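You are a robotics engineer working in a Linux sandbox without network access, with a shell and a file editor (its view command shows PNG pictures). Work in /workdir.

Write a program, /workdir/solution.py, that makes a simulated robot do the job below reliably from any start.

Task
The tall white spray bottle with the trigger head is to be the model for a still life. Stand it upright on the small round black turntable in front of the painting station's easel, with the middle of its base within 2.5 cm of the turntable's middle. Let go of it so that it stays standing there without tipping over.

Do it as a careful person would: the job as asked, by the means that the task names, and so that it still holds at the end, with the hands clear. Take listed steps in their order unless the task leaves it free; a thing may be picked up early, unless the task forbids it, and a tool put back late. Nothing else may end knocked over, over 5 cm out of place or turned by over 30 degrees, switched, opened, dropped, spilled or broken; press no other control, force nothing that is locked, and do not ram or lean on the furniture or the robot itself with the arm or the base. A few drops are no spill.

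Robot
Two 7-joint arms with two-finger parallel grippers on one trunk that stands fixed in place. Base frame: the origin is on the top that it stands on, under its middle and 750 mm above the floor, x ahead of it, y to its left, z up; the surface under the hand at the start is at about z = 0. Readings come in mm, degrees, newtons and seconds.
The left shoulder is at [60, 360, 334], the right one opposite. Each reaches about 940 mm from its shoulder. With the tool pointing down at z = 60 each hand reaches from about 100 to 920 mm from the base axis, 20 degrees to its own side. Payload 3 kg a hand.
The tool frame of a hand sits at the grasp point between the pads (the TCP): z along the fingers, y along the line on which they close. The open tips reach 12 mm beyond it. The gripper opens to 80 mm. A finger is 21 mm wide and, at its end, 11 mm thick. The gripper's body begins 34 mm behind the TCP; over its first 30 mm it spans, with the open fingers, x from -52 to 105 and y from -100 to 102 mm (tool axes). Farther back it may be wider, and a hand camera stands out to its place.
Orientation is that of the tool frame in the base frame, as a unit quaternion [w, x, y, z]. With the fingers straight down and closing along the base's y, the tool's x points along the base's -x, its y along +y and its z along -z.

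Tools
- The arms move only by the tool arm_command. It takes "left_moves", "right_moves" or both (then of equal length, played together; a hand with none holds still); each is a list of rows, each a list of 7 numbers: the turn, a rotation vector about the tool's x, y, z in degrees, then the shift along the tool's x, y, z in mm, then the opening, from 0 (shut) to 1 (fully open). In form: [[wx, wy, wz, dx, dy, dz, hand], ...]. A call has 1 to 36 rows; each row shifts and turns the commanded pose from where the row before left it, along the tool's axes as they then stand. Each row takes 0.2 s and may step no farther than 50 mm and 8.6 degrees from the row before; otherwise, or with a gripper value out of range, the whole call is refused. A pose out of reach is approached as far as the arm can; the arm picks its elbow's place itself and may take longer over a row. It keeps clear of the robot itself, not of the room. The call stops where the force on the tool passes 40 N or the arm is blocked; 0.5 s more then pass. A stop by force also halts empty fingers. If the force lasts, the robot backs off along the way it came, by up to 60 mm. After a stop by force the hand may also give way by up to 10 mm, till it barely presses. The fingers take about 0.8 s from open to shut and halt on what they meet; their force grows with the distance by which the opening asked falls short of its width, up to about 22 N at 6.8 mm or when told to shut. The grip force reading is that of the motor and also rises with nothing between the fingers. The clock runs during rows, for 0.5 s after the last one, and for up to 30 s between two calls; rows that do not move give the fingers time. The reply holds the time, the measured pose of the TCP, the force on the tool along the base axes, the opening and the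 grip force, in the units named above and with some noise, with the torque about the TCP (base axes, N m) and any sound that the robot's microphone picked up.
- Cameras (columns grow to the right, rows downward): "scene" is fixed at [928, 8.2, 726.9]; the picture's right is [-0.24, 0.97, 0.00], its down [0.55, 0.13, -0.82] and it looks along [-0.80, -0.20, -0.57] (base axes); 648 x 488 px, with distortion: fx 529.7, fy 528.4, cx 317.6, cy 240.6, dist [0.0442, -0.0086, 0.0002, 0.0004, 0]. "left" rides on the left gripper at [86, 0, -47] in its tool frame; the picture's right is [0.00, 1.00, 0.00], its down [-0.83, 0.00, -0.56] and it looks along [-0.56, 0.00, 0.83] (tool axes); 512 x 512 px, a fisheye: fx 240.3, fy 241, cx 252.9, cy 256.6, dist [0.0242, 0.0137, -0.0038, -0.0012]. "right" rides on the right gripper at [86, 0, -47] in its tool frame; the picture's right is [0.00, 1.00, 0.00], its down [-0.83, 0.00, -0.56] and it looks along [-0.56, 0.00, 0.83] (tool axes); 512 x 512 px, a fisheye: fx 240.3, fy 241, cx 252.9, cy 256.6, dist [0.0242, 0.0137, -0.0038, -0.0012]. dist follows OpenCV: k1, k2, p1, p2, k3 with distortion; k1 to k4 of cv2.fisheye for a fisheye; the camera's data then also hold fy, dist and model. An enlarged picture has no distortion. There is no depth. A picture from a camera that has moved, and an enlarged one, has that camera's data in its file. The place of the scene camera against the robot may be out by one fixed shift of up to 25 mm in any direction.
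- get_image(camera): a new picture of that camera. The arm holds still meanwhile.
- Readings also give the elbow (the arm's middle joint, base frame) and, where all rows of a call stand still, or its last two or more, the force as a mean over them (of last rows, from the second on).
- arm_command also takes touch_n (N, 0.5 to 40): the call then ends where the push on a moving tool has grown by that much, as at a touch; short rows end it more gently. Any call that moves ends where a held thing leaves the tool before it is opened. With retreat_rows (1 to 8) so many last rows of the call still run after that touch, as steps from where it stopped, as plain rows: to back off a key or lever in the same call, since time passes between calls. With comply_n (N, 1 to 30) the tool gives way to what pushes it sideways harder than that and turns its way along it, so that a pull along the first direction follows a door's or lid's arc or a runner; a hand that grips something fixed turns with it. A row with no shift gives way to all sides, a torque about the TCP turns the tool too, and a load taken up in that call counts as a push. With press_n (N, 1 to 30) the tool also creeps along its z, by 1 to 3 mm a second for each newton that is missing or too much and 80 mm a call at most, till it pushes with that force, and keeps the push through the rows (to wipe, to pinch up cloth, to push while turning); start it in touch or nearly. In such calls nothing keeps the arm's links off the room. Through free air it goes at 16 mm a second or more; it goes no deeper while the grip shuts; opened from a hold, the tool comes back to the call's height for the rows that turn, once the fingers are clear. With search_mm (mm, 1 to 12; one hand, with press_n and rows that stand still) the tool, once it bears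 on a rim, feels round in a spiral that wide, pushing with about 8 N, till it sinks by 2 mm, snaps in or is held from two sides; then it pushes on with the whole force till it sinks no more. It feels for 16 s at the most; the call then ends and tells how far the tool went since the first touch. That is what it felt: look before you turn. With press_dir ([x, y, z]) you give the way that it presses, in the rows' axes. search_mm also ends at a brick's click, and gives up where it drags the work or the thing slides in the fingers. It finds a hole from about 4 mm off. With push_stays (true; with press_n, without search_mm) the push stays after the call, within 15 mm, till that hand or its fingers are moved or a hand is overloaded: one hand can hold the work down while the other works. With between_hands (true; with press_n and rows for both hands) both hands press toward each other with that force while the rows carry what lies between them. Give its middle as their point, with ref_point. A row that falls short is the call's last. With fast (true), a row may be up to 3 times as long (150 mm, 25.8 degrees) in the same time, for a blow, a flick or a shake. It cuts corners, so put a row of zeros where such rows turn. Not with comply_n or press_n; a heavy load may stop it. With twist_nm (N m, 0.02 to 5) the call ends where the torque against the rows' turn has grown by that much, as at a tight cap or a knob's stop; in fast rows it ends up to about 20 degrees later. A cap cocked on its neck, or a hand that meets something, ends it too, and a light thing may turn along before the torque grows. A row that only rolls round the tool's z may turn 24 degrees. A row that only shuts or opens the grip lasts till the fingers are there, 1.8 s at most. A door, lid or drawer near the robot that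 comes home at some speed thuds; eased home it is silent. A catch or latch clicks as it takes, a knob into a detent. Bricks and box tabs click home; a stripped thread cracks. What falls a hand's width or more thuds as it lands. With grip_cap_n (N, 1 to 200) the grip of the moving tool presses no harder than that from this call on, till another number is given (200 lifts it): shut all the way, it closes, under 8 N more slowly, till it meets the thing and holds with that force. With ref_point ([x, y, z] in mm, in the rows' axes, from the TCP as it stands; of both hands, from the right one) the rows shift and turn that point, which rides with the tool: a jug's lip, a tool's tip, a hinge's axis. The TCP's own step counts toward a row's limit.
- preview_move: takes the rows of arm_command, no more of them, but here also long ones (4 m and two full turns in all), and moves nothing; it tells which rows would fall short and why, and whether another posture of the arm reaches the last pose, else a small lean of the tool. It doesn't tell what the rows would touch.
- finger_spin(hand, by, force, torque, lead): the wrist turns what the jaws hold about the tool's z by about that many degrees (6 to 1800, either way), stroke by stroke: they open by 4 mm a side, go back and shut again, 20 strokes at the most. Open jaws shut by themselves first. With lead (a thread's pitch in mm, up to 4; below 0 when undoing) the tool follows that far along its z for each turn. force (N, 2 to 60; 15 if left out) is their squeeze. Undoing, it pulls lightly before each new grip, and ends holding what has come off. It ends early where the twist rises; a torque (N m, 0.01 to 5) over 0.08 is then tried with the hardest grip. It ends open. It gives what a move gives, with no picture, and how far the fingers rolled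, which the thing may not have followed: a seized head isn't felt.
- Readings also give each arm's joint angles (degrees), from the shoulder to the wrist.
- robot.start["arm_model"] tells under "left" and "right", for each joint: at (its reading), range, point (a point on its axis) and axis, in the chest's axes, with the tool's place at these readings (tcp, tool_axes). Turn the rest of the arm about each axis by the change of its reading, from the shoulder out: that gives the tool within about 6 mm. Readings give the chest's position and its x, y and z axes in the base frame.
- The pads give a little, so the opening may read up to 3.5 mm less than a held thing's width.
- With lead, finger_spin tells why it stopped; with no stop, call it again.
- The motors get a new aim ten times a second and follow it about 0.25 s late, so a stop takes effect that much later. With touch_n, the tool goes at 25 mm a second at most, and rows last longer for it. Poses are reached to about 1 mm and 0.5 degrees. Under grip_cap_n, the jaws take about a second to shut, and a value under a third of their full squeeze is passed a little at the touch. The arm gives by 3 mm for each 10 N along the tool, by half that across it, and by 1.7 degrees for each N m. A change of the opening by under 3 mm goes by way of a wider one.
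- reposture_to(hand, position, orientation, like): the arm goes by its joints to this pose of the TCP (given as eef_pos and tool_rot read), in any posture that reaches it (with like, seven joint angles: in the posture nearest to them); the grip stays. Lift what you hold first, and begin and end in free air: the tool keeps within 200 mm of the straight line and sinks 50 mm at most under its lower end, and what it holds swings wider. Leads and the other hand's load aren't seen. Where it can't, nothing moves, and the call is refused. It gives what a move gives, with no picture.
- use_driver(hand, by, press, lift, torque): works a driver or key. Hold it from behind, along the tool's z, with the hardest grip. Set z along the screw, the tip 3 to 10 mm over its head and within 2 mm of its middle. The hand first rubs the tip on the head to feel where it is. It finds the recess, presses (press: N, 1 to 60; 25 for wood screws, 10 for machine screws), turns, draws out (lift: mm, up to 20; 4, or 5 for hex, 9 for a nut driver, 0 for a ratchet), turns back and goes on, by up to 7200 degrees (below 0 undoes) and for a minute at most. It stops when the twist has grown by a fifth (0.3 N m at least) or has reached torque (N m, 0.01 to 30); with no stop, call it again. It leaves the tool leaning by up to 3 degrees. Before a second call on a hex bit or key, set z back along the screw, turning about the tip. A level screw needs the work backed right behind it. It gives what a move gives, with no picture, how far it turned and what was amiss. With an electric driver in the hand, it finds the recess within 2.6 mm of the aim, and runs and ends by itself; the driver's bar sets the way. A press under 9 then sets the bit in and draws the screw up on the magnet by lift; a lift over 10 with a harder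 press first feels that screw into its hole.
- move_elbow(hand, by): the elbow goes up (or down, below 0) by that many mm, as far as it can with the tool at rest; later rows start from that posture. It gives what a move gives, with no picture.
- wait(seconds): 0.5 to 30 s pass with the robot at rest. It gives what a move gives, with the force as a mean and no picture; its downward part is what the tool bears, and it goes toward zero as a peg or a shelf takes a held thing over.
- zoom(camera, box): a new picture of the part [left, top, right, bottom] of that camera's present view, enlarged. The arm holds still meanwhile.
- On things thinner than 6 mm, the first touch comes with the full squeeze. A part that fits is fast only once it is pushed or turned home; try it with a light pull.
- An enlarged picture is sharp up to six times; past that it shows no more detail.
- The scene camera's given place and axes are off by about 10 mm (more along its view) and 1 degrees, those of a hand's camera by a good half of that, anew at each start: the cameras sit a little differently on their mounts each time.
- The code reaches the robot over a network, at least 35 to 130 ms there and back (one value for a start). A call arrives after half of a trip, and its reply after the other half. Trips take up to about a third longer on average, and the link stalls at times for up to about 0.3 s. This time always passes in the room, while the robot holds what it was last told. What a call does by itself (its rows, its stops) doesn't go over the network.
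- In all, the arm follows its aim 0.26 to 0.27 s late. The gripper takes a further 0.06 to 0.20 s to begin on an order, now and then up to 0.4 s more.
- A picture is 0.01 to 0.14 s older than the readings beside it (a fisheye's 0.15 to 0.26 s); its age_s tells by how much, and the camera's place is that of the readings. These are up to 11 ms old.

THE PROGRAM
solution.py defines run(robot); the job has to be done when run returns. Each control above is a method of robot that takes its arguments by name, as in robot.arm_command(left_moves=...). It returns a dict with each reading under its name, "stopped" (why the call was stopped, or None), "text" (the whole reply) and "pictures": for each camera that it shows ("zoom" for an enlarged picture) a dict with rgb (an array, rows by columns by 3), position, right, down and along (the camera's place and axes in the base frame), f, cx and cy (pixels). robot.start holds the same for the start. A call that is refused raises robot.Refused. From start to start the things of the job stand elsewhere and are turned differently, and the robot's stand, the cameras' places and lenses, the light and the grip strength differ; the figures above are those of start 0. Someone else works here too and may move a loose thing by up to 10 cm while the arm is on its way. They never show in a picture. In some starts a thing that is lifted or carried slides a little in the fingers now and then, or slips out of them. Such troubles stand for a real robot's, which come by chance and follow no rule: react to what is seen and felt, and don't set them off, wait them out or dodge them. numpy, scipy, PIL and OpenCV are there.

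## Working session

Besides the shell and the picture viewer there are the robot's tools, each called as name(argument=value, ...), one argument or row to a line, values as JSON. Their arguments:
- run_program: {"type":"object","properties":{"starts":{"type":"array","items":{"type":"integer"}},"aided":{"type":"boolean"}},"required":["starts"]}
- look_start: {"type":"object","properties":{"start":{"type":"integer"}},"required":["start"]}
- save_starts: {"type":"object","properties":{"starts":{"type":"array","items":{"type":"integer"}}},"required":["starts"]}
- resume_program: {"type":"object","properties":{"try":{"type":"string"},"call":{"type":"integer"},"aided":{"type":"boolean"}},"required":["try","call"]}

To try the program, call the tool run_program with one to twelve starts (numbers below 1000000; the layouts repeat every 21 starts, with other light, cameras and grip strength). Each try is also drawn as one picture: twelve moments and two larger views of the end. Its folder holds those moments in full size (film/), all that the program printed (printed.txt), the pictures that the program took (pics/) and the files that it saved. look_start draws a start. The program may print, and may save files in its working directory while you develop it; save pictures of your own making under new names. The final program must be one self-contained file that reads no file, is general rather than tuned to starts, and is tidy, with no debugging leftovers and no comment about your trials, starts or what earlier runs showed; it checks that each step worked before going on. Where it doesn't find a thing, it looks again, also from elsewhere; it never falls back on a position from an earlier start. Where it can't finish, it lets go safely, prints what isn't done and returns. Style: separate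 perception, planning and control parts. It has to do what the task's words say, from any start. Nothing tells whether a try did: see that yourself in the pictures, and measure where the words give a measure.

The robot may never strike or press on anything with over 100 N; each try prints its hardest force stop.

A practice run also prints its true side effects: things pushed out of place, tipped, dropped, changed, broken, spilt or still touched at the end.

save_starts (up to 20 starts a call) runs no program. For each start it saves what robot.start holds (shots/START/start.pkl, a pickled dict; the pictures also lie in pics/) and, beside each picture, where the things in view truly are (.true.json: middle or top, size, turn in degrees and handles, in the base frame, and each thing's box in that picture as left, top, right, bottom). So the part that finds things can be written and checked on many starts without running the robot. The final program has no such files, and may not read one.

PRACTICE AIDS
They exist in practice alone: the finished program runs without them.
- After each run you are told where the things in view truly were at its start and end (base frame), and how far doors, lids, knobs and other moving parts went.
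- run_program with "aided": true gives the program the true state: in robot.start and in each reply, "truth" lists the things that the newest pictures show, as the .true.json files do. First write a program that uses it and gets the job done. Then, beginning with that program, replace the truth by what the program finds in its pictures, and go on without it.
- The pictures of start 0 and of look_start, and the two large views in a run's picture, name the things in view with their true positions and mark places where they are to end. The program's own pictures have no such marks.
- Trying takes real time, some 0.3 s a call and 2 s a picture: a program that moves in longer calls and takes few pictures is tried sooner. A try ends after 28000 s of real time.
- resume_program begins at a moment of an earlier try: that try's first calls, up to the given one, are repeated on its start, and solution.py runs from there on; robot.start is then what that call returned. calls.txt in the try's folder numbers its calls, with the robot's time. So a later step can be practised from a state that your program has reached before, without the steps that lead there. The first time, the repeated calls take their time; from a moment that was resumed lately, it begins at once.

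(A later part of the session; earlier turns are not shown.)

run_program(
  starts=[1,3,5,7,8,9,12,16],
  aided=true,
)

```text
start 1: the program crashed; ended at 12 s after 13 calls; force stops 0; side effects: none; picture: runs/007_start1/film.png
truly, at the start (base frame, mm): spray bottle middle [13.0, -149.0, 135.0], turned -90.0 degrees; turntable top [436.0, -82.0, 65.0], turned -90.0 degrees; canvas panel middle [627.0, -129.0, 220.0], turned -105.0 degrees; black selector knob middle [694.0, -239.0, 320.0], turned to 160.0 degrees (shut 0.0, open 280.0); painting station middle [544.0, -158.0, 182.0], turned -105.0 degrees; white jog knob middle [655.0, -225.0, 118.0], turned to -0.0 degrees (shut -90.0, open 90.0); black turntable middle [436.0, -82.0, 63.0], turned to -0.0 degrees (shut 0.0, open 360.0); rinse glass middle [385.0, -274.0, 29.0], turned -105.0 degrees; paint brush middle [577.0, -377.0, 3.0], turned 18.0 degrees
truly, at the end (base frame, mm): spray bottle middle [13.0, -149.0, 135.0], turned -90.0 degrees; turntable top [436.0, -82.0, 65.0], turned -90.0 degrees; canvas panel middle [627.0, -129.0, 220.0], turned -105.0 degrees
truly, parts that move: black selector knob turns from 0 (shut) to 280 (open) degrees: 160 at the start, 160 to 160 on the way, 160 at the end; white jog knob turns from -90 (shut) to 90 (open) degrees: -0 at the start, -0 to -0 on the way, -0 at the end; black turntable turns from 0 (shut) to 360 (open) degrees: -0 at the start, -0 to -0 on the way, -0 at the end
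2.2 left [522.2 -79.6 520.4  -0.    0. ] [39.3, 17.9, 5.6, 66.9, -1.7, 95.3, 44.5] [-1.1, -0.4, -0.7] 80.2 0.1 None None []
4.5 right [ 334.9 -446.3  519.7   -0.     0. ] [-14.6, -47.0, -1.7, 131.8, -1.2, 95.2, -15.8] [-0.4, 0.2, 0.2] 80.0 0.1 None None []
8.1 right [ 397.6 -256.4  520.9   -0.6   39.3] [29.3, -11.0, -16.4, 101.7, 8.9, 126.5, 17.1] [-6.3, -8.8, 2.1] 80.0 0.1 None None []
11.2 left [398.9 257.3 524.7  -0.7  39.6] [20.5, -9.6, -7.9, 100.0, 7.9, 128.2, 15.4] [0.4, -0.1, -1.0] 80.2 0.0 None None []
   TRUE [13.0, -149.0, 135.0] -90.0 0 [0.0, 270.0]
Traceback (most recent call last):
  File "solution.py", line 385, in run
    station = Station(np.array(truth(body, 'turntable')['top']), truth(body, 'painting station')['yaw'] + 90)
                                                                 ~~~~~~~~~~~~~~~~~~~~~~~~~~~~~~~^^^^^^^
TypeError: 'NoneType' object is not subscriptable

start 3: the program crashed; ended at 12 s after 13 calls; force stops 0; side effects: none; picture: runs/007_start3/film.png
truly, at the start (base frame, mm): spray bottle middle [35.0, 143.0, 135.0], turned -90.0 degrees; turntable top [436.0, 218.0, 65.0], turned -90.0 degrees; canvas panel middle [627.0, 171.0, 220.0], turned -105.0 degrees; painting station middle [544.0, 142.0, 182.0], turned -105.0 degrees; black turntable middle [436.0, 218.0, 63.0], turned to -0.0 degrees (shut 0.0, open 360.0); rinse glass middle [385.0, 26.0, 29.0], turned -105.0 degrees; paint brush middle [577.0, -77.0, 3.0], turned 18.0 degrees; spray bottle trigger middle [35.0, 180.0, 225.0], turned to -0.0 degrees (shut 0.0, open 20.0)
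truly, at the end (base frame, mm): spray bottle middle [35.0, 143.0, 135.0], turned -90.0 degrees; turntable top [436.0, 218.0, 65.0], turned -90.0 degrees; canvas panel middle [627.0, 171.0, 220.0], turned -105.0 degrees
truly, parts that move: black turntable turns from 0 (shut) to 360 (open) degrees: -0 at the start, -0 to -0 on the way, -0 at the end; spray bottle trigger turns from 0 (shut) to 20 (open) degrees: -0 at the start, -0 to -0 on the way, -0 at the end
1.9 left [323.1 456.8 521.4  -0.    0. ] [-14.9, -48.3, -3.0, 132.2, -2.3, 96.1, -17.2] [0.7, 0.2, 0.5] 80.0 0.0 None None []
4.0 right [555.7  82.  519.4  -0.    0. ] [38.2, 25.5, 5.5, 55.5, -2.4, 99.1, 42.8] [-0.5, 0.0, -1.1] 80.1 0.1 None None []
7.9 left [397.8 260.3 519.9  -0.2  39.7] [61.4, -14.7, -43.6, 101.6, 4.8, 126.5, 23.5] [0.2, 0.1, 0.1] 80.0 0.0 None None []
11.2 right [ 397.  -258.8  518.9   -0.    39.6] [18.3, -10.2, -6.4, 101.6, 8.7, 127.2, 15.2] [0.1, 0.2, 0.2] 80.1 0.1 None None []
   TRUE [35.0, 143.0, 135.0] -90.0 0 [0.0, 270.0]
Traceback (most recent call last):
  File "solution.py", line 385, in run
    station = Station(np.array(truth(body, 'turntable')['top']), truth(body, 'painting station')['yaw'] + 90)
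                                                                 ~~~~~~~~~~~~~~~~~~~~~~~~~~~~~~~^^^^^^^
TypeError: 'NoneType' object is not subscriptable

start 5: the program crashed; ended at 10 s after 13 calls; force stops 0; side effects: none; picture: runs/007_start5/film.png
truly, at the start (base frame, mm): spray bottle middle [214.0, 130.0, 135.0], turned -90.0 degrees; turntable top [436.0, 168.0, 65.0], turned -90.0 degrees; canvas panel middle [627.0, 121.0, 220.0], turned -105.0 degrees; spray bottle trigger middle [214.0, 167.0, 225.0], turned to -0.0 degrees (shut 0.0, open 20.0); painting station middle [544.0, 92.0, 182.0], turned -105.0 degrees; black turntable middle [436.0, 168.0, 63.0], turned to -0.0 degrees (shut 0.0, open 360.0); rinse glass middle [385.0, -24.0, 29.0], turned -105.0 degrees
truly, at the end (base frame, mm): spray bottle middle [214.0, 130.0, 135.0], turned -90.0 degrees; turntable top [436.0, 168.0, 65.0], turned -90.0 degrees; spray bottle trigger middle [214.0, 167.0, 225.0], turned to -0.0 degrees (shut 0.0, open 20.0); canvas panel middle [627.0, 121.0, 220.0], turned -105.0 degrees
truly, parts that move: spray bottle trigger turns from 0 (shut) to 20 (open) degrees: -0 at the start, -0 to -0 on the way, -0 at the end; black turntable turns from 0 (shut) to 360 (open) degrees: -0 at the start, -0 to -0 on the way, -0 at the end
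2.0 left [435.7 482.9 519.3  -0.    0. ] [-12.3, -28.6, -4.3, 119.6, -2.0, 89.0, -16.1] [1.5, 0.1, -0.6] 80.0 0.0 None None []
3.9 right [483.1  31.9 520.1  -0.    0. ] [37.3, 4.1, 5.8, 85.7, -0.4, 90.2, 43.1] [0.9, 0.0, 0.4] 80.0 0.1 None None []
6.5 left [400.2 259.3 521.4  -0.1  39.9] [-3.8, -9.7, 13.3, 100.3, 9.8, 128.4, 11.8] [0.5, -0.8, 0.7] 80.0 0.0 None None []
9.4 right [ 400.9 -259.4  520.6   -0.2   40.1] [21.9, -9.4, -9.8, 100.5, 8.3, 127.8, 15.8] [1.3, 0.7, -0.1] 80.0 0.1 None None []
   TRUE [214.0, 130.0, 135.0] -90.0 0 [0.0, 270.0]
Traceback (most recent call last):
  File "solution.py", line 385, in run
    station = Station(np.array(truth(body, 'turntable')['top']), truth(body, 'painting station')['yaw'] + 90)
                                                                 ~~~~~~~~~~~~~~~~~~~~~~~~~~~~~~~^^^^^^^
TypeError: 'NoneType' object is not subscriptable

start 7: the program crashed; ended at 10 s after 13 calls; force stops 0; side effects: none; picture: runs/007_start7/film.png
truly, at the start (base frame, mm): spray bottle middle [108.0, -57.0, 135.0], turned -90.0 degrees; turntable top [436.0, 168.0, 65.0], turned -90.0 degrees; black selector knob middle [694.0, 11.0, 320.0], turned to 160.0 degrees (shut 0.0, open 280.0); white jog knob middle [655.0, 25.0, 118.0], turned to -0.0 degrees (shut -90.0, open 90.0); red start button middle [682.0, 10.0, 111.0], slid to -0.0 (shut 0.0, open 3.0); canvas panel middle [627.0, 121.0, 220.0], turned -105.0 degrees; paint brush middle [577.0, -127.0, 3.0], turned 18.0 degrees; painting station middle [544.0, 92.0, 182.0], turned -105.0 degrees; black turntable middle [436.0, 168.0, 63.0], turned to -0.0 degrees (shut 0.0, open 360.0); rinse glass middle [385.0, -24.0, 29.0], turned -105.0 degrees
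truly, at the end (base frame, mm): spray bottle middle [108.0, -57.0, 135.0], turned -90.0 degrees; turntable top [436.0, 168.0, 65.0], turned -90.0 degrees; canvas panel middle [627.0, 121.0, 220.0], turned -105.0 degrees
truly, parts that move: black selector knob turns from 0 (shut) to 280 (open) degrees: 160 at the start, 160 to 160 on the way, 160 at the end; white jog knob turns from -90 (shut) to 90 (open) degrees: -0 at the start, -0 to -0 on the way, -0 at the end; red start button slides from 0 (shut) to 3 (open) mm: -0 at the start, -0 to -0 on the way, -0 at the end; black turntable turns from 0 (shut) to 360 (open) degrees: -0 at the start, -0 to -0 on the way, -0 at the end
2.1 left [525.7 429.7 519.9  -0.    0. ] [-7.6, -15.4, -0.7, 107.8, -0.2, 87.6, -8.3] [0.6, 0.7, 0.6] 80.0 0.0 None None []
4.4 right [ 621.6 -143.1  519.5   -0.     0. ] [16.7, 9.4, 5.0, 78.8, -0.8, 91.8, 21.6] [-0.1, -0.3, 0.0] 80.2 0.1 None None []
6.8 left [400.4 260.7 519.8   0.3  39.9] [-0.4, -9.6, 10.1, 100.7, 9.5, 128.1, 12.3] [-1.3, -0.2, 0.1] 80.0 0.1 None None []
9.5 right [ 400.7 -258.   520.9   -0.1   39.8] [10.7, -9.4, 0.4, 100.5, 9.2, 127.8, 14.2] [0.1, -1.1, -0.2] 80.2 0.1 None None []
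   TRUE [108.0, -57.0, 135.0] -90.0 0 [0.0, 270.0]
Traceback (most recent call last):
  File "solution.py", line 385, in run
    station = Station(np.array(truth(body, 'turntable')['top']), truth(body, 'painting station')['yaw'] + 90)
                                                                 ~~~~~~~~~~~~~~~~~~~~~~~~~~~~~~~^^^^^^^
TypeError: 'NoneType' object is not subscriptable

start 8: the program crashed; ended at 10 s after 13 calls; force stops 0; side effects: none; picture: runs/007_start8/film.png
truly, at the start (base frame, mm): spray bottle middle [144.0, -27.0, 135.0], turned -90.0 degrees; turntable top [436.0, 118.0, 65.0], turned -90.0 degrees; black selector knob middle [694.0, -39.0, 320.0], turned to 160.0 degrees (shut 0.0, open 280.0); canvas panel middle [627.0, 71.0, 220.0], turned -105.0 degrees; painting station middle [544.0, 42.0, 182.0], turned -105.0 degrees; spray bottle trigger middle [144.0, 10.0, 225.0], turned to -0.0 degrees (shut 0.0, open 20.0); rinse glass middle [385.0, -74.0, 29.0], turned -105.0 degrees; black turntable middle [436.0, 118.0, 63.0], turned to -0.0 degrees (shut 0.0, open 360.0); paint brush middle [577.0, -177.0, 3.0], turned 18.0 degrees
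truly, at the end (base frame, mm): spray bottle middle [144.0, -27.0, 135.0], turned -90.0 degrees; turntable top [436.0, 118.0, 65.0], turned -90.0 degrees; canvas panel middle [627.0, 71.0, 220.0], turned -105.0 degrees
truly, parts that move: black selector knob turns from 0 (shut) to 280 (open) degrees: 160 at the start, 160 to 160 on the way, 160 at the end; spray bottle trigger turns from 0 (shut) to 20 (open) degrees: -0 at the start, -0 to -0 on the way, -0 at the end; black turntable turns from 0 (shut) to 360 (open) degrees: -0 at the start, -0 to -0 on the way, -0 at the end
2.2 left [575.6 316.7 520.1  -0.    0. ] [4.6, -7.1, 0.2, 99.1, 0.0, 88.0, 4.8] [-0.8, 0.9, 0.2] 80.0 0.0 None None []
4.3 right [479.2 -79.6 518.1  -0.    0. ] [2.8, -10.8, 27.5, 101.9, 5.0, 87.8, 29.8] [-0.3, 0.2, 0.6] 80.0 0.1 None None []
6.9 left [402.1 261.7 517.9   0.1  39.9] [7.2, -9.3, 3.2, 100.8, 9.0, 127.6, 13.2] [-0.4, 0.1, -0.2] 80.0 0.1 None None []
9.5 right [ 401.6 -258.2  524.4    0.2   39.8] [-3.5, -9.3, 13.2, 99.4, 9.8, 128.8, 11.9] [0.2, 0.0, -0.4] 80.0 0.1 None None []
   TRUE [144.0, -27.0, 135.0] -90.0 0 [0.0, 270.0]
Traceback (most recent call last):
  File "solution.py", line 385, in run
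    station = Station(np.array(truth(body, 'turntable')['top']), truth(body, 'painting station')['yaw'] + 90)
                                                                 ~~~~~~~~~~~~~~~~~~~~~~~~~~~~~~~^^^^^^^
TypeError: 'NoneType' object is not subscriptable

start 9: the program crashed; ended at 9 s after 13 calls; force stops 0; side effects: none; picture: runs/007_start9/film.png
truly, at the start (base frame, mm): spray bottle middle [57.0, -149.0, 135.0], turned -90.0 degrees; turntable top [436.0, 18.0, 65.0], turned -90.0 degrees; canvas panel middle [627.0, -29.0, 220.0], turned -105.0 degrees; black selector knob middle [694.0, -139.0, 320.0], turned to 160.0 degrees (shut 0.0, open 280.0); black turntable middle [436.0, 18.0, 63.0], turned to -0.0 degrees (shut 0.0, open 360.0); painting station middle [544.0, -58.0, 182.0], turned -105.0 degrees; paint brush middle [577.0, -277.0, 3.0], turned 18.0 degrees; white jog knob middle [655.0, -125.0, 118.0], turned to -0.0 degrees (shut -90.0, open 90.0); red start button middle [682.0, -140.0, 111.0], slid to -0.0 (shut 0.0, open 3.0); mixing cup middle [600.0, -700.0, 26.0], turned -90.0 degrees; blue lid middle [745.0, -700.0, 59.0], turned -102.0 degrees; rinse glass middle [385.0, -174.0, 29.0], turned -105.0 degrees
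truly, at the end (base frame, mm): spray bottle middle [57.0, -149.0, 135.0], turned -90.0 degrees; turntable top [436.0, 18.0, 65.0], turned -90.0 degrees; canvas panel middle [627.0, -29.0, 220.0], turned -105.0 degrees
truly, parts that move: black selector knob turns from 0 (shut) to 280 (open) degrees: 160 at the start, 160 to 160 on the way, 160 at the end; black turntable turns from 0 (shut) to 360 (open) degrees: -0 at the start, -0 to -0 on the way, -0 at the end; white jog knob turns from -90 (shut) to 90 (open) degrees: -0 at the start, -0 to -0 on the way, -0 at the end; red start button slides from 0 (shut) to 3 (open) mm: -0 at the start, -0 to -0 on the way, -0 at the end
1.9 left [480.4  63.3 519.7  -0.    0. ] [28.1, -7.7, 6.5, 99.7, 0.9, 87.9, 34.5] [0.1, -0.5, -0.7] 80.1 0.0 None None []
4.1 right [ 541.1 -432.5  520.2   -0.     0. ] [-8.4, -12.6, -0.2, 104.9, 0.0, 87.7, -8.5] [-0.5, 0.1, -0.5] 80.3 0.0 None None []
6.6 right [ 398.6 -261.3  520.     0.1   39.9] [-0.8, -10.0, 10.4, 100.9, 9.5, 128.1, 11.9] [-0.5, 0.0, -0.6] 80.3 0.1 None None []
9.0 left [401.3 263.5 520.6   0.1  39.9] [18.5, -9.5, -7.2, 100.5, 8.3, 127.8, 14.7] [-0.1, -0.4, 0.5] 80.1 0.1 None None []
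   TRUE [57.0, -149.0, 135.0] -90.0 0 [0.0, 270.0]
Traceback (most recent call last):
  File "solution.py", line 385, in run
    station = Station(np.array(truth(body, 'turntable')['top']), truth(body, 'painting station')['yaw'] + 90)
                                                                 ~~~~~~~~~~~~~~~~~~~~~~~~~~~~~~~^^^^^^^
TypeError: 'NoneType' object is not subscriptable

start 12: the program crashed; ended at 10 s after 13 calls; force stops 0; side effects: none; picture: runs/007_start12/film.png
truly, at the start (base frame, mm): spray bottle middle [172.0, -138.0, 135.0], turned -90.0 degrees; turntable top [436.0, 118.0, 65.0], turned -90.0 degrees; canvas panel middle [627.0, 71.0, 220.0], turned -105.0 degrees; black selector knob middle [694.0, -39.0, 320.0], turned to 160.0 degrees (shut 0.0, open 280.0); black turntable middle [436.0, 118.0, 63.0], turned to -0.0 degrees (shut 0.0, open 360.0); painting station middle [544.0, 42.0, 182.0], turned -105.0 degrees; white jog knob middle [655.0, -25.0, 118.0], turned to -0.0 degrees (shut -90.0, open 90.0); red start button middle [682.0, -40.0, 111.0], slid to -0.0 (shut 0.0, open 3.0); paint brush middle [577.0, -177.0, 3.0], turned 18.0 degrees; spray bottle trigger middle [172.0, -102.0, 225.0], turned to -0.0 degrees (shut 0.0, open 20.0)
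truly, at the end (base frame, mm): spray bottle middle [172.0, -138.0, 135.0], turned -90.0 degrees; turntable top [436.0, 118.0, 65.0], turned -90.0 degrees; spray bottle trigger middle [172.0, -102.0, 225.0], turned to -0.0 degrees (shut 0.0, open 20.0); canvas panel middle [627.0, 71.0, 220.0], turned -105.0 degrees
truly, parts that move: black selector knob turns from 0 (shut) to 280 (open) degrees: 160 at the start, 160 to 160 on the way, 160 at the end; black turntable turns from 0 (shut) to 360 (open) degrees: -0 at the start, -0 to -0 on the way, -0 at the end; white jog knob turns from -90 (shut) to 90 (open) degrees: -0 at the start, -0 to -0 on the way, -0 at the end; red start button slides from 0 (shut) to 3 (open) mm: -0 at the start, -0 to -0 on the way, -0 at the end; spray bottle trigger turns from 0 (shut) to 20 (open) degrees: -0 at the start, -0 to -0 on the way, -0 at the end
2.4 left [521.9 251.9 519.2  -0.    0. ] [8.0, -14.8, 4.4, 107.3, 1.1, 87.5, 12.2] [-0.1, 0.0, -0.2] 80.0 0.1 None None []
4.5 right [ 541.2 -288.6  520.4   -0.     0. ] [4.1, -12.7, 3.8, 105.0, 0.8, 87.7, 7.7] [0.3, -0.8, 0.6] 80.0 0.1 None None []
7.0 right [ 399.6 -259.6  519.3   -0.    40.1] [5.6, -9.5, 4.8, 100.8, 9.3, 128.0, 13.2] [0.1, 0.3, -0.1] 80.0 0.0 None None []
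9.5 left [401.1 257.8 520.9   0.   40.2] [7.9, -9.1, 2.9, 100.2, 9.3, 128.2, 13.7] [0.1, 0.5, 0.2] 80.0 0.2 None None []
   TRUE [172.0, -138.0, 135.0] -90.0 0 [0.0, 270.0]
Traceback (most recent call last):
  File "solution.py", line 385, in run
    station = Station(np.array(truth(body, 'turntable')['top']), truth(body, 'painting station')['yaw'] + 90)
                                                                 ~~~~~~~~~~~~~~~~~~~~~~~~~~~~~~~^^^^^^^
TypeError: 'NoneType' object is not subscriptable

start 16: the program crashed; ended at 10 s after 13 calls; force stops 0; side effects: none; picture: runs/007_start16/film.png
truly, at the start (base frame, mm): spray bottle middle [110.0, -88.0, 135.0], turned -90.0 degrees; turntable top [436.0, 118.0, 65.0], turned -90.0 degrees; black selector knob middle [694.0, -39.0, 320.0], turned to 160.0 degrees (shut 0.0, open 280.0); canvas panel middle [627.0, 71.0, 220.0], turned -105.0 degrees; white jog knob middle [655.0, -25.0, 118.0], turned to -0.0 degrees (shut -90.0, open 90.0); red start button middle [682.0, -40.0, 111.0], slid to -0.0 (shut 0.0, open 3.0); paint brush middle [577.0, -177.0, 3.0], turned 18.0 degrees; rinse glass middle [385.0, -74.0, 29.0], turned -105.0 degrees; painting station middle [544.0, 42.0, 182.0], turned -105.0 degrees; black turntable middle [436.0, 118.0, 63.0], turned to -0.0 degrees (shut 0.0, open 360.0); spray bottle trigger middle [110.0, -52.0, 225.0], turned to -0.0 degrees (shut 0.0, open 20.0)
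truly, at the end (base frame, mm): spray bottle middle [110.0, -88.0, 135.0], turned -90.0 degrees; turntable top [436.0, 118.0, 65.0], turned -90.0 degrees; canvas panel middle [627.0, 71.0, 220.0], turned -105.0 degrees
truly, parts that move: black selector knob turns from 0 (shut) to 280 (open) degrees: 160 at the start, 160 to 160 on the way, 160 at the end; white jog knob turns from -90 (shut) to 90 (open) degrees: -0 at the start, -0 to -0 on the way, -0 at the end; red start button slides from 0 (shut) to 3 (open) mm: -0 at the start, -0 to -0 on the way, -0 at the end; black turntable turns from 0 (shut) to 360 (open) degrees: -0 at the start, -0 to -0 on the way, -0 at the end; spray bottle trigger turns from 0 (shut) to 20 (open) degrees: -0 at the start, -0 to -0 on the way, -0 at the end
2.0 left [585.4 329.5 520.3  -0.    0. ] [3.4, -5.5, -0.1, 97.2, 0.0, 88.3, 3.3] [0.8, -0.2, 0.4] 79.6 0.0 None None []
4.3 right [ 508.4 -191.9  519.4   -0.     0. ] [12.8, -14.1, 6.6, 106.4, 1.6, 87.6, 19.2] [-0.9, -0.5, 0.5] 80.0 0.1 None None []
6.9 left [400.4 259.8 521.    0.1  40.1] [6.7, -9.3, 3.8, 100.3, 9.1, 128.2, 13.5] [0.6, -0.4, 0.6] 79.6 0.1 None None []
9.4 right [ 400.2 -259.9  521.1   -0.1   39.8] [10.0, -9.5, 0.8, 100.5, 8.9, 128.0, 13.9] [0.4, 0.5, 0.0] 80.0 0.0 None None []
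   TRUE [110.0, -88.0, 135.0] -90.0 0 [0.0, 270.0]
Traceback (most recent call last):
  File "solution.py", line 385, in run
    station = Station(np.array(truth(body, 'turntable')['top']), truth(body, 'painting station')['yaw'] + 90)
                                                                 ~~~~~~~~~~~~~~~~~~~~~~~~~~~~~~~^^^^^^^
TypeError: 'NoneType' object is not subscriptable
```

```bash
cd /workdir; ls; ls src runs; cat src/a_head.py; cat src/c_plan.py
```

```text
calib0.py
calib1.py
camlib.py
dbg_plan.py
kin0.py
meas.py
meas2.py
pics
probe_common.py
runs
shots
solution.py
src
start0
test_plan.py
tmp
tools_sheet.py
runs:
003_start0
004_start1
005_start0
006_start35
007_start1
007_start12
007_start16
007_start3
007_start5
007_start7
007_start8
007_start9

src:
a_head.py
c_plan.py
d_ctrl0.py
plan0.py
import itertools
from collections import namedtuple

import cv2
import numpy as np
from scipy.spatial.transform import Rotation

HANDS = ('left', 'right')
SIDE = {'left': 1.0, 'right': -1.0}
UP = np.array([0.0, 0.0, 1.0])
ACROSS = np.array([0.0, 1.0, 0.0])


def heading_vector(degrees):
    a = np.radians(degrees)
    return np.stack([np.cos(a), np.sin(a), np.zeros_like(a)], -1)


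def wrapped(degrees):
    return (degrees + 180) % 360 - 180


def turn_matrix(axis, degrees):
    """Rotation matrices about one unit axis, for any array of angles."""
    k = np.cross(np.eye(3), axis)
    a = np.radians(np.asarray(degrees, float))[..., None, None]
    return np.eye(3) + np.sin(a) * k + (1 - np.cos(a)) * (k @ k)


def tool_axes(pose):
    pose = np.asarray(pose, float)
    return turn_matrix(UP, pose[..., 3]) @ turn_matrix(ACROSS, 180 + pose[..., 4])


Station = namedtuple('Station', 'centre heading')


class Bottle(namedtuple('Bottle', 'base axes')):
    @classmethod
    def standing(cls, base, heading):
        return cls(np.array(base, float), turn_matrix(UP, heading))

    @property
    def heading(self):
        return np.degrees(np.arctan2(-self.axes[0, 1], self.axes[1, 1]))

    @property
    def lean(self):
        return np.degrees(np.arccos(np.clip(self.axes[2, 2], -1, 1)))

    def place(self, points):
        return np.asarray(points, float) @ self.axes.T + self.base

# Balls (x, y, z, radius) round the right arm stretched upright, from its shoulder; the left arm is its mirror image.
LINK_BALLS = {
    0: [(0, -65, 0, 62), (0, 0, -130, 62)],
    1: [(0, 65, 0, 62), (0, 30, 70, 58), (0, 0, 130, 58), (0, 0, 185, 58)],
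    2: [(0, 0, 240, 58), (45, 35, 285, 55), (82, 55, 316, 56)],
    3: [(82, -55, 316, 56), (45, -30, 355, 55), (0, 0, 400, 58)],
    4: [(0, 0, 460, 58), (0, 25, 510, 52), (0, 70, 565, 38), (0, 85, 625, 38), (0, 75, 700, 54)],
    5: [(0, 0, 700, 54), (-88, 0, 660, 54), (-88, 0, 715, 56), (-45, 0, 700, 54)],
}
TOOL_BALLS = [(0, 0, -135, 52), (-45, -45, -125, 36), (86, 0, -50, 26), (52, 0, -78, 18), (-34, 0, -62, 28),
              (0, 60, -105, 24)] + [(0, y, -66, 37) for y in (-72, -36, 0, 36, 72)]
FINGER_BALLS = [(0, 46, 0, 15), (0, -46, 0, 15), (0, 54, -22, 16), (0, -54, -22, 16)]
BOTTLE_BALLS = np.array([(x, 0, z, 30) for x in (-24, 0, 24) for z in (30, 68, 105)]
                        + [(-40, 0, 13, 13), (40, 0, 13, 13), (0, 0, 145, 33), (0, 0, 185, 20), (0, 0, 218, 19),
                           (42, 0, 218, 15), (-26, 0, 247, 20), (8, 0, 254, 18), (42, 0, 256, 18)], float)
# Boxes as (lowest corner, highest corner).
ROBOT_BOXES = [((-120, -30, 0), (65, 30, 112)), ((-46, -46, 0), (46, 46, 60)),
               ((-100, 268, 0), (140, 452, 30)), ((-100, -452, 0), (140, -268, 30)),
               ((-75, 285, 0), (128, 435, 150)), ((-75, -435, 0), (128, -285, 150))]
STATION_BOXES = [((-110, -150, -65), (355, 150, 0)), ((-86, -86, -65), (86, 86, 10)),
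                 ((-36, -236, -65), (36, -150, 2)), ((75, -215, -65), (160, -150, 2)),
                 ((138, -118, -65), (355, 118, 70)), ((172, -118, -65), (355, 118, 190)),
                 ((203, -118, -65), (355, 118, 305))]
POLE_AXIS = np.array([-0.196, 0.0, 0.981])
POLE_RADIUS = 18

GRIP_POINT = np.array([0.0, 0.0, 254.0])
HOVER = 65
WIDE_BERTH = 30
MIN_BERTH = 3

Route = namedtuple('Route', 'poses joints berth cost')
Grip = namedtuple('Grip', 'turn tilt point')


class Arm:
    """Kinematics and rough shape of one arm; all methods take a batch of joint angles."""

    def __init__(self, start, hand):
        model = start['arm_model'][hand]
        chest, axes = np.array(start['chest position']), np.array(start['chest axes'])
        self.limits = np.array(model['range'])
        self.points = np.array(model['point']) @ axes + chest
        self.axes = np.array(model['axis']) @ axes
        self.axes /= np.linalg.norm(self.axes, axis=1, keepdims=True)
        self.reading = np.array(model['at'])
        self.tcp = np.array(model['tcp']) @ axes + chest
        self.tool = (np.array(model['tool_axes']) @ axes).T
        self.shoulder = self.points[0]
        mirror = np.array([1, -SIDE[hand], 1])
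        turns, shifts = self.links(np.zeros((1, 7)))
        balls = [(link, *((self.shoulder + mirror * b[:3] - shifts[0, link]) @ turns[0, link]), b[3])
                 for link, group in LINK_BALLS.items() for b in group]
        balls += [(6, *(self.tcp + self.tool @ (mirror * b[:3])), b[3]) for b in TOOL_BALLS + FINGER_BALLS]
        balls = np.array(balls)
        self.ball_link, self.ball_centre, self.ball_radius = balls[:, 0].astype(int), balls[:, 1:4], balls[:, 4]

    def links(self, q):
        turn, shift = np.eye(3)[None], np.zeros((1, 3))
        turns, shifts = [], []
        for i in range(7):
            joint = turn_matrix(self.axes[i], q[:, i] - self.reading[i])
            shift = shift + (turn @ (self.points[i] - joint @ self.points[i])[..., None])[..., 0]
            turn = turn @ joint
            turns.append(turn)
            shifts.append(shift)
        return np.stack(turns, 1), np.stack(shifts, 1)

    def balls(self, q):
        turns, shifts = self.links(q)
        centres = (turns[:, self.ball_link] @ self.ball_centre[..., None])[..., 0] + shifts[:, self.ball_link]
        return np.concatenate([centres, np.broadcast_to(self.ball_radius[:, None], centres.shape[:2] + (1,))], 2)

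    def step(self, q, poses):
        """The least change of the joints that brings the tool to the poses, and by how much it falls short."""
        goal = tool_axes(poses)
        for _ in range(2):
            turns, shifts = self.links(q)
            axes = (turns @ self.axes[..., None])[..., 0]
            points = (turns @ self.points[..., None])[..., 0] + shifts
            tcp = turns[:, 6] @ self.tcp + shifts[:, 6]
            turn_left = 0.5 * np.cross(turns[:, 6] @ self.tool, goal, axis=1).sum(2)
            error = np.concatenate([(poses[:, :3] - tcp) / 1000, turn_left], 1)
            jacobian = np.concatenate([np.cross(axes, tcp[:, None] - points) / 1000, axes], 2)
            gram = jacobian.transpose(0, 2, 1) @ jacobian + 1e-5 * np.eye(6)
            q = q + np.degrees(jacobian @ np.linalg.solve(gram, error[..., None]))[..., 0].clip(-25, 25)
        return q, 1000 * np.linalg.norm(error[:, :3], axis=1)


def box_gap(balls, boxes):
    boxes = np.asarray(boxes, float)
    outside = np.maximum(boxes[:, 0] - balls[..., None, :3], balls[..., None, :3] - boxes[:, 1]).clip(min=0)
    return np.sqrt((outside ** 2).sum(-1).min(-1)) - balls[..., 3]


def ball_gap(balls, others):
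    squared = ((balls[..., :3] ** 2).sum(-1)[..., None] + (others[..., :3] ** 2).sum(-1)[..., None, :]
               - 2 * balls[..., :3] @ np.swapaxes(others[..., :3], -1, -2))
    return (np.sqrt(squared.clip(min=0)) - others[..., None, :, 3]).min(-1) - balls[..., 3]


def bottle_balls(bottle):
    return np.c_[bottle.place(BOTTLE_BALLS[:, :3]), BOTTLE_BALLS[:, 3]]


def room_gap(balls, station):
    """How far each ball is from the robot's stand and the painting station."""
    along = (balls[..., :3] @ POLE_AXIS)[..., None] * POLE_AXIS
    gap = np.linalg.norm(balls[..., :3] - along, axis=-1) - POLE_RADIUS - balls[..., 3]
    gap = np.minimum(gap, box_gap(balls, ROBOT_BOXES))
    if station is not None:
        local = (balls[..., :3] - station.centre) @ turn_matrix(UP, station.heading)
        gap = np.minimum(gap, box_gap(np.concatenate([local, balls[..., 3:]], -1), STATION_BOXES))
    return gap


def raised(pose, by):
    return np.asarray(pose, float) + np.array([0, 0, by, 0, 0])


def grip_pose(bottle, grip):
    return np.r_[bottle.place(grip.point), bottle.heading + grip.turn, grip.tilt]


def held_as(bottle, pose):
    """The bottle in the axes of the tool that holds it."""
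    axes = tool_axes(pose)
    return Bottle((bottle.base - pose[:3]) @ axes, axes.T @ bottle.axes)


def grips():
    """Grips across the head, with the camera behind or before it, and the hand leaning along it."""
    for turn, lean in itertools.product((0, 180), (0, -15, 14, -30, 24, -45)):
        point = GRIP_POINT + np.array([0.2, 0, 0.2]) * max(lean - 4, 0)
        if turn == 0 and lean < -20:
            continue
        yield Grip(turn, lean if turn == 0 else -lean, point)


class Planner:
    """Finds routes for one hand while the other arm stands still."""

    def __init__(self, arm, joints, pose, other_balls, station):
        self.arm, self.other_balls, self.station = arm, other_balls, station
        self.here = Route([np.array(pose)], np.array(joints), WIDE_BERTH, 0.0)

    def berth(self, q, poses, bottle, load):
        """The least room that the arm and its load have, counting a degree of a joint's range as 4 mm."""
        balls = self.arm.balls(q)
        links = self.arm.ball_link
        moving, hand = balls[:, links >= 2], balls[:, links == 6]
        room = [moving[..., 2] - moving[..., 3]]
        if bottle is not None:
            room.append(ball_gap(moving, bottle_balls(bottle)))
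        if load is not None:
            carried = bottle_balls(load)
            centres = carried[:, :3] @ tool_axes(poses).transpose(0, 2, 1) + poses[:, None, :3]
            carried = np.concatenate([centres, np.broadcast_to(carried[:, 3:], centres.shape[:2] + (1,))], 2)
            moving, hand = np.concatenate([moving, carried], 1), np.concatenate([hand, carried], 1)
        room += [room_gap(moving, self.station), ball_gap(hand, balls[:, links <= 2]),
                 ball_gap(moving, self.other_balls) - 15,
                 4 * (q - self.arm.limits[:, 0]), 4 * (self.arm.limits[:, 1] - q)]
        return np.concatenate(room, 1).min(1)

    def extend(self, routes, legs, bottle=None, load=None):
        """Each route with its leg, a list of poses, added to it."""
        if not routes:
            return []
        ways = np.array([[route.poses[-1], *leg] for route, leg in zip(routes, legs)], float)
        q = np.array([route.joints for route in routes])
        berth = np.array([route.berth for route in routes], float)
        at_first = self.berth(q, ways[:, 0], bottle, load)
        spans = np.diff(ways, axis=1)
        lengths = np.maximum(np.linalg.norm(spans[..., :3], axis=2), 3 * np.abs(spans[..., 3:]).max(2))
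        gone = np.zeros(len(routes))
        for k in range(spans.shape[1]):
            counts = np.ceil(lengths[:, k] / 25)
            for i in range(1, int(counts.max()) + 1):
                on = np.flatnonzero((counts >= i) & (berth >= MIN_BERTH))
                if not len(on):
                    break
                poses = ways[on, k] + spans[on, k] * (i / counts[on, None])
                q[on], short = self.arm.step(q[on], poses)
                gone[on] += lengths[on, k] / counts[on]
                room = self.berth(q[on], poses, bottle, load)
                leaving_tight_spot = (room > at_first[on] - 1) & (gone[on] < 80)
                room = np.where(leaving_tight_spot, np.maximum(room, 10), room)
                berth[on] = np.minimum(berth[on], np.where(short > 6, -1, room))
        return [Route(route.poses + list(way[1:]), joints, room, route.cost + length.sum() / 100)
                for route, way, joints, room, length in zip(routes, ways, q, berth, lengths)]

    @staticmethod
    def ranked(routes):
        return sorted((r for r in routes if r.berth >= MIN_BERTH), key=lambda r: r.cost - r.berth)

    def yaws(self, pose):
        """The pose with each count of whole turns that the wrist may reach."""
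        offset = pose[:2] - self.arm.shoulder[:2]
        middle = np.degrees(np.arctan2(offset[1], offset[0])) - 45 * np.sign(self.arm.shoulder[1])
        nearest = middle + wrapped(pose[3] - middle)
        return [np.r_[pose[:3], yaw, pose[4]] for yaw in (nearest - 360, nearest, nearest + 360)
                if abs(yaw - middle) < 190]

    def travel(self, goals, bottle=None, start=None):
        """For each goal, the routes of the empty hand that get there, the best first."""
        start = start or self.here
        here = start.poses[-1]
        side = np.sign(self.arm.shoulder[1])
        owners, legs = [], []
        for index, goal in enumerate(goals):
            for end in self.yaws(np.asarray(goal, float)):
                middle = (here + end) / 2
                hubs = [middle] + [np.r_[x, y * side, 0, middle[3], tilt]
                                   for x, y, tilt in ((330, 60, 0), (230, 130, 15), (430, 330, 0))]
                variants = [[here, middle, end, end]]
                for hub, height in itertools.product(hubs, (430, 520)):
                    top = max(height, here[2], end[2])
                    variants.append([raised(here, min(top - here[2], 120)), np.r_[hub[:2], top, hub[3:]],
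                                     raised(end, min(top - end[2], 120)), end])
                legs += variants
                owners += [index] * len(variants)
        routes = self.extend([start] * len(legs), legs, bottle=bottle)
        return [self.ranked(r for r, owner in zip(routes, owners) if owner == index) for index in range(len(goals))]

    def carry(self, start, load):
        """Routes that lift the held bottle and bring it over the turntable, the best first."""
        here = start.poses[-1]
        bottle = Bottle(here[:3] + tool_axes(here) @ load.base, tool_axes(here) @ load.axes)
        over = self.station.centre + CARRY_ABOVE * UP
        lift = over[2] - bottle.base[2]
        legs = []
        for yaw in here[3] + np.array([0, -25, 25, -50, 50, -90, 90, -135, 135]):
            turned = np.r_[0, 0, 0, yaw, here[4]]
            end = np.r_[over - tool_axes(turned) @ load.base, yaw, here[4]]
            for extra, (dx, dy) in itertools.product((0, 60), ((0, 0), (130, 0), (250, 0), (120, 50), (120, -50),
                                                              (250, 60), (250, -60), (30, 100), (30, -100))):
                up = raised(here, lift + extra)
                legs.append([up, up + np.array([dx, dy, 0, 0, 0]), raised(end, extra), end])
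        routes = self.ranked(self.extend([start] * len(legs), legs, load=load))
        ends = self.extend(routes, [[raised(r.poses[-1], -CARRY_ABOVE), raised(r.poses[-1], HOVER)] for r in routes])
        return self.ranked(route._replace(berth=end.berth) for route, end in zip(routes, ends))

    def fetch(self, bottle):
        """(score, grip, route to a pose above that grip) for each grip that allows the whole job, the best first."""
        choices = list(grips())
        found = []
        for grip, routes in zip(choices, self.travel([raised(grip_pose(bottle, g), HOVER) for g in choices], bottle)):
            downs = self.ranked(self.extend(routes, [[raised(r.poses[-1], -HOVER)] for r in routes]))
            if downs:
                down = downs[0]
                carries = self.carry(down, held_as(bottle, down.poses[-1]))
                if carries:
                    score = carries[0].berth - carries[0].cost - 0.2 * abs(grip.tilt)
                    found.append((score, grip, down._replace(poses=down.poses[:-1]), carries[0]))
        return sorted(found, key=lambda f: -f[0])


CARRY_ABOVE = 40
```

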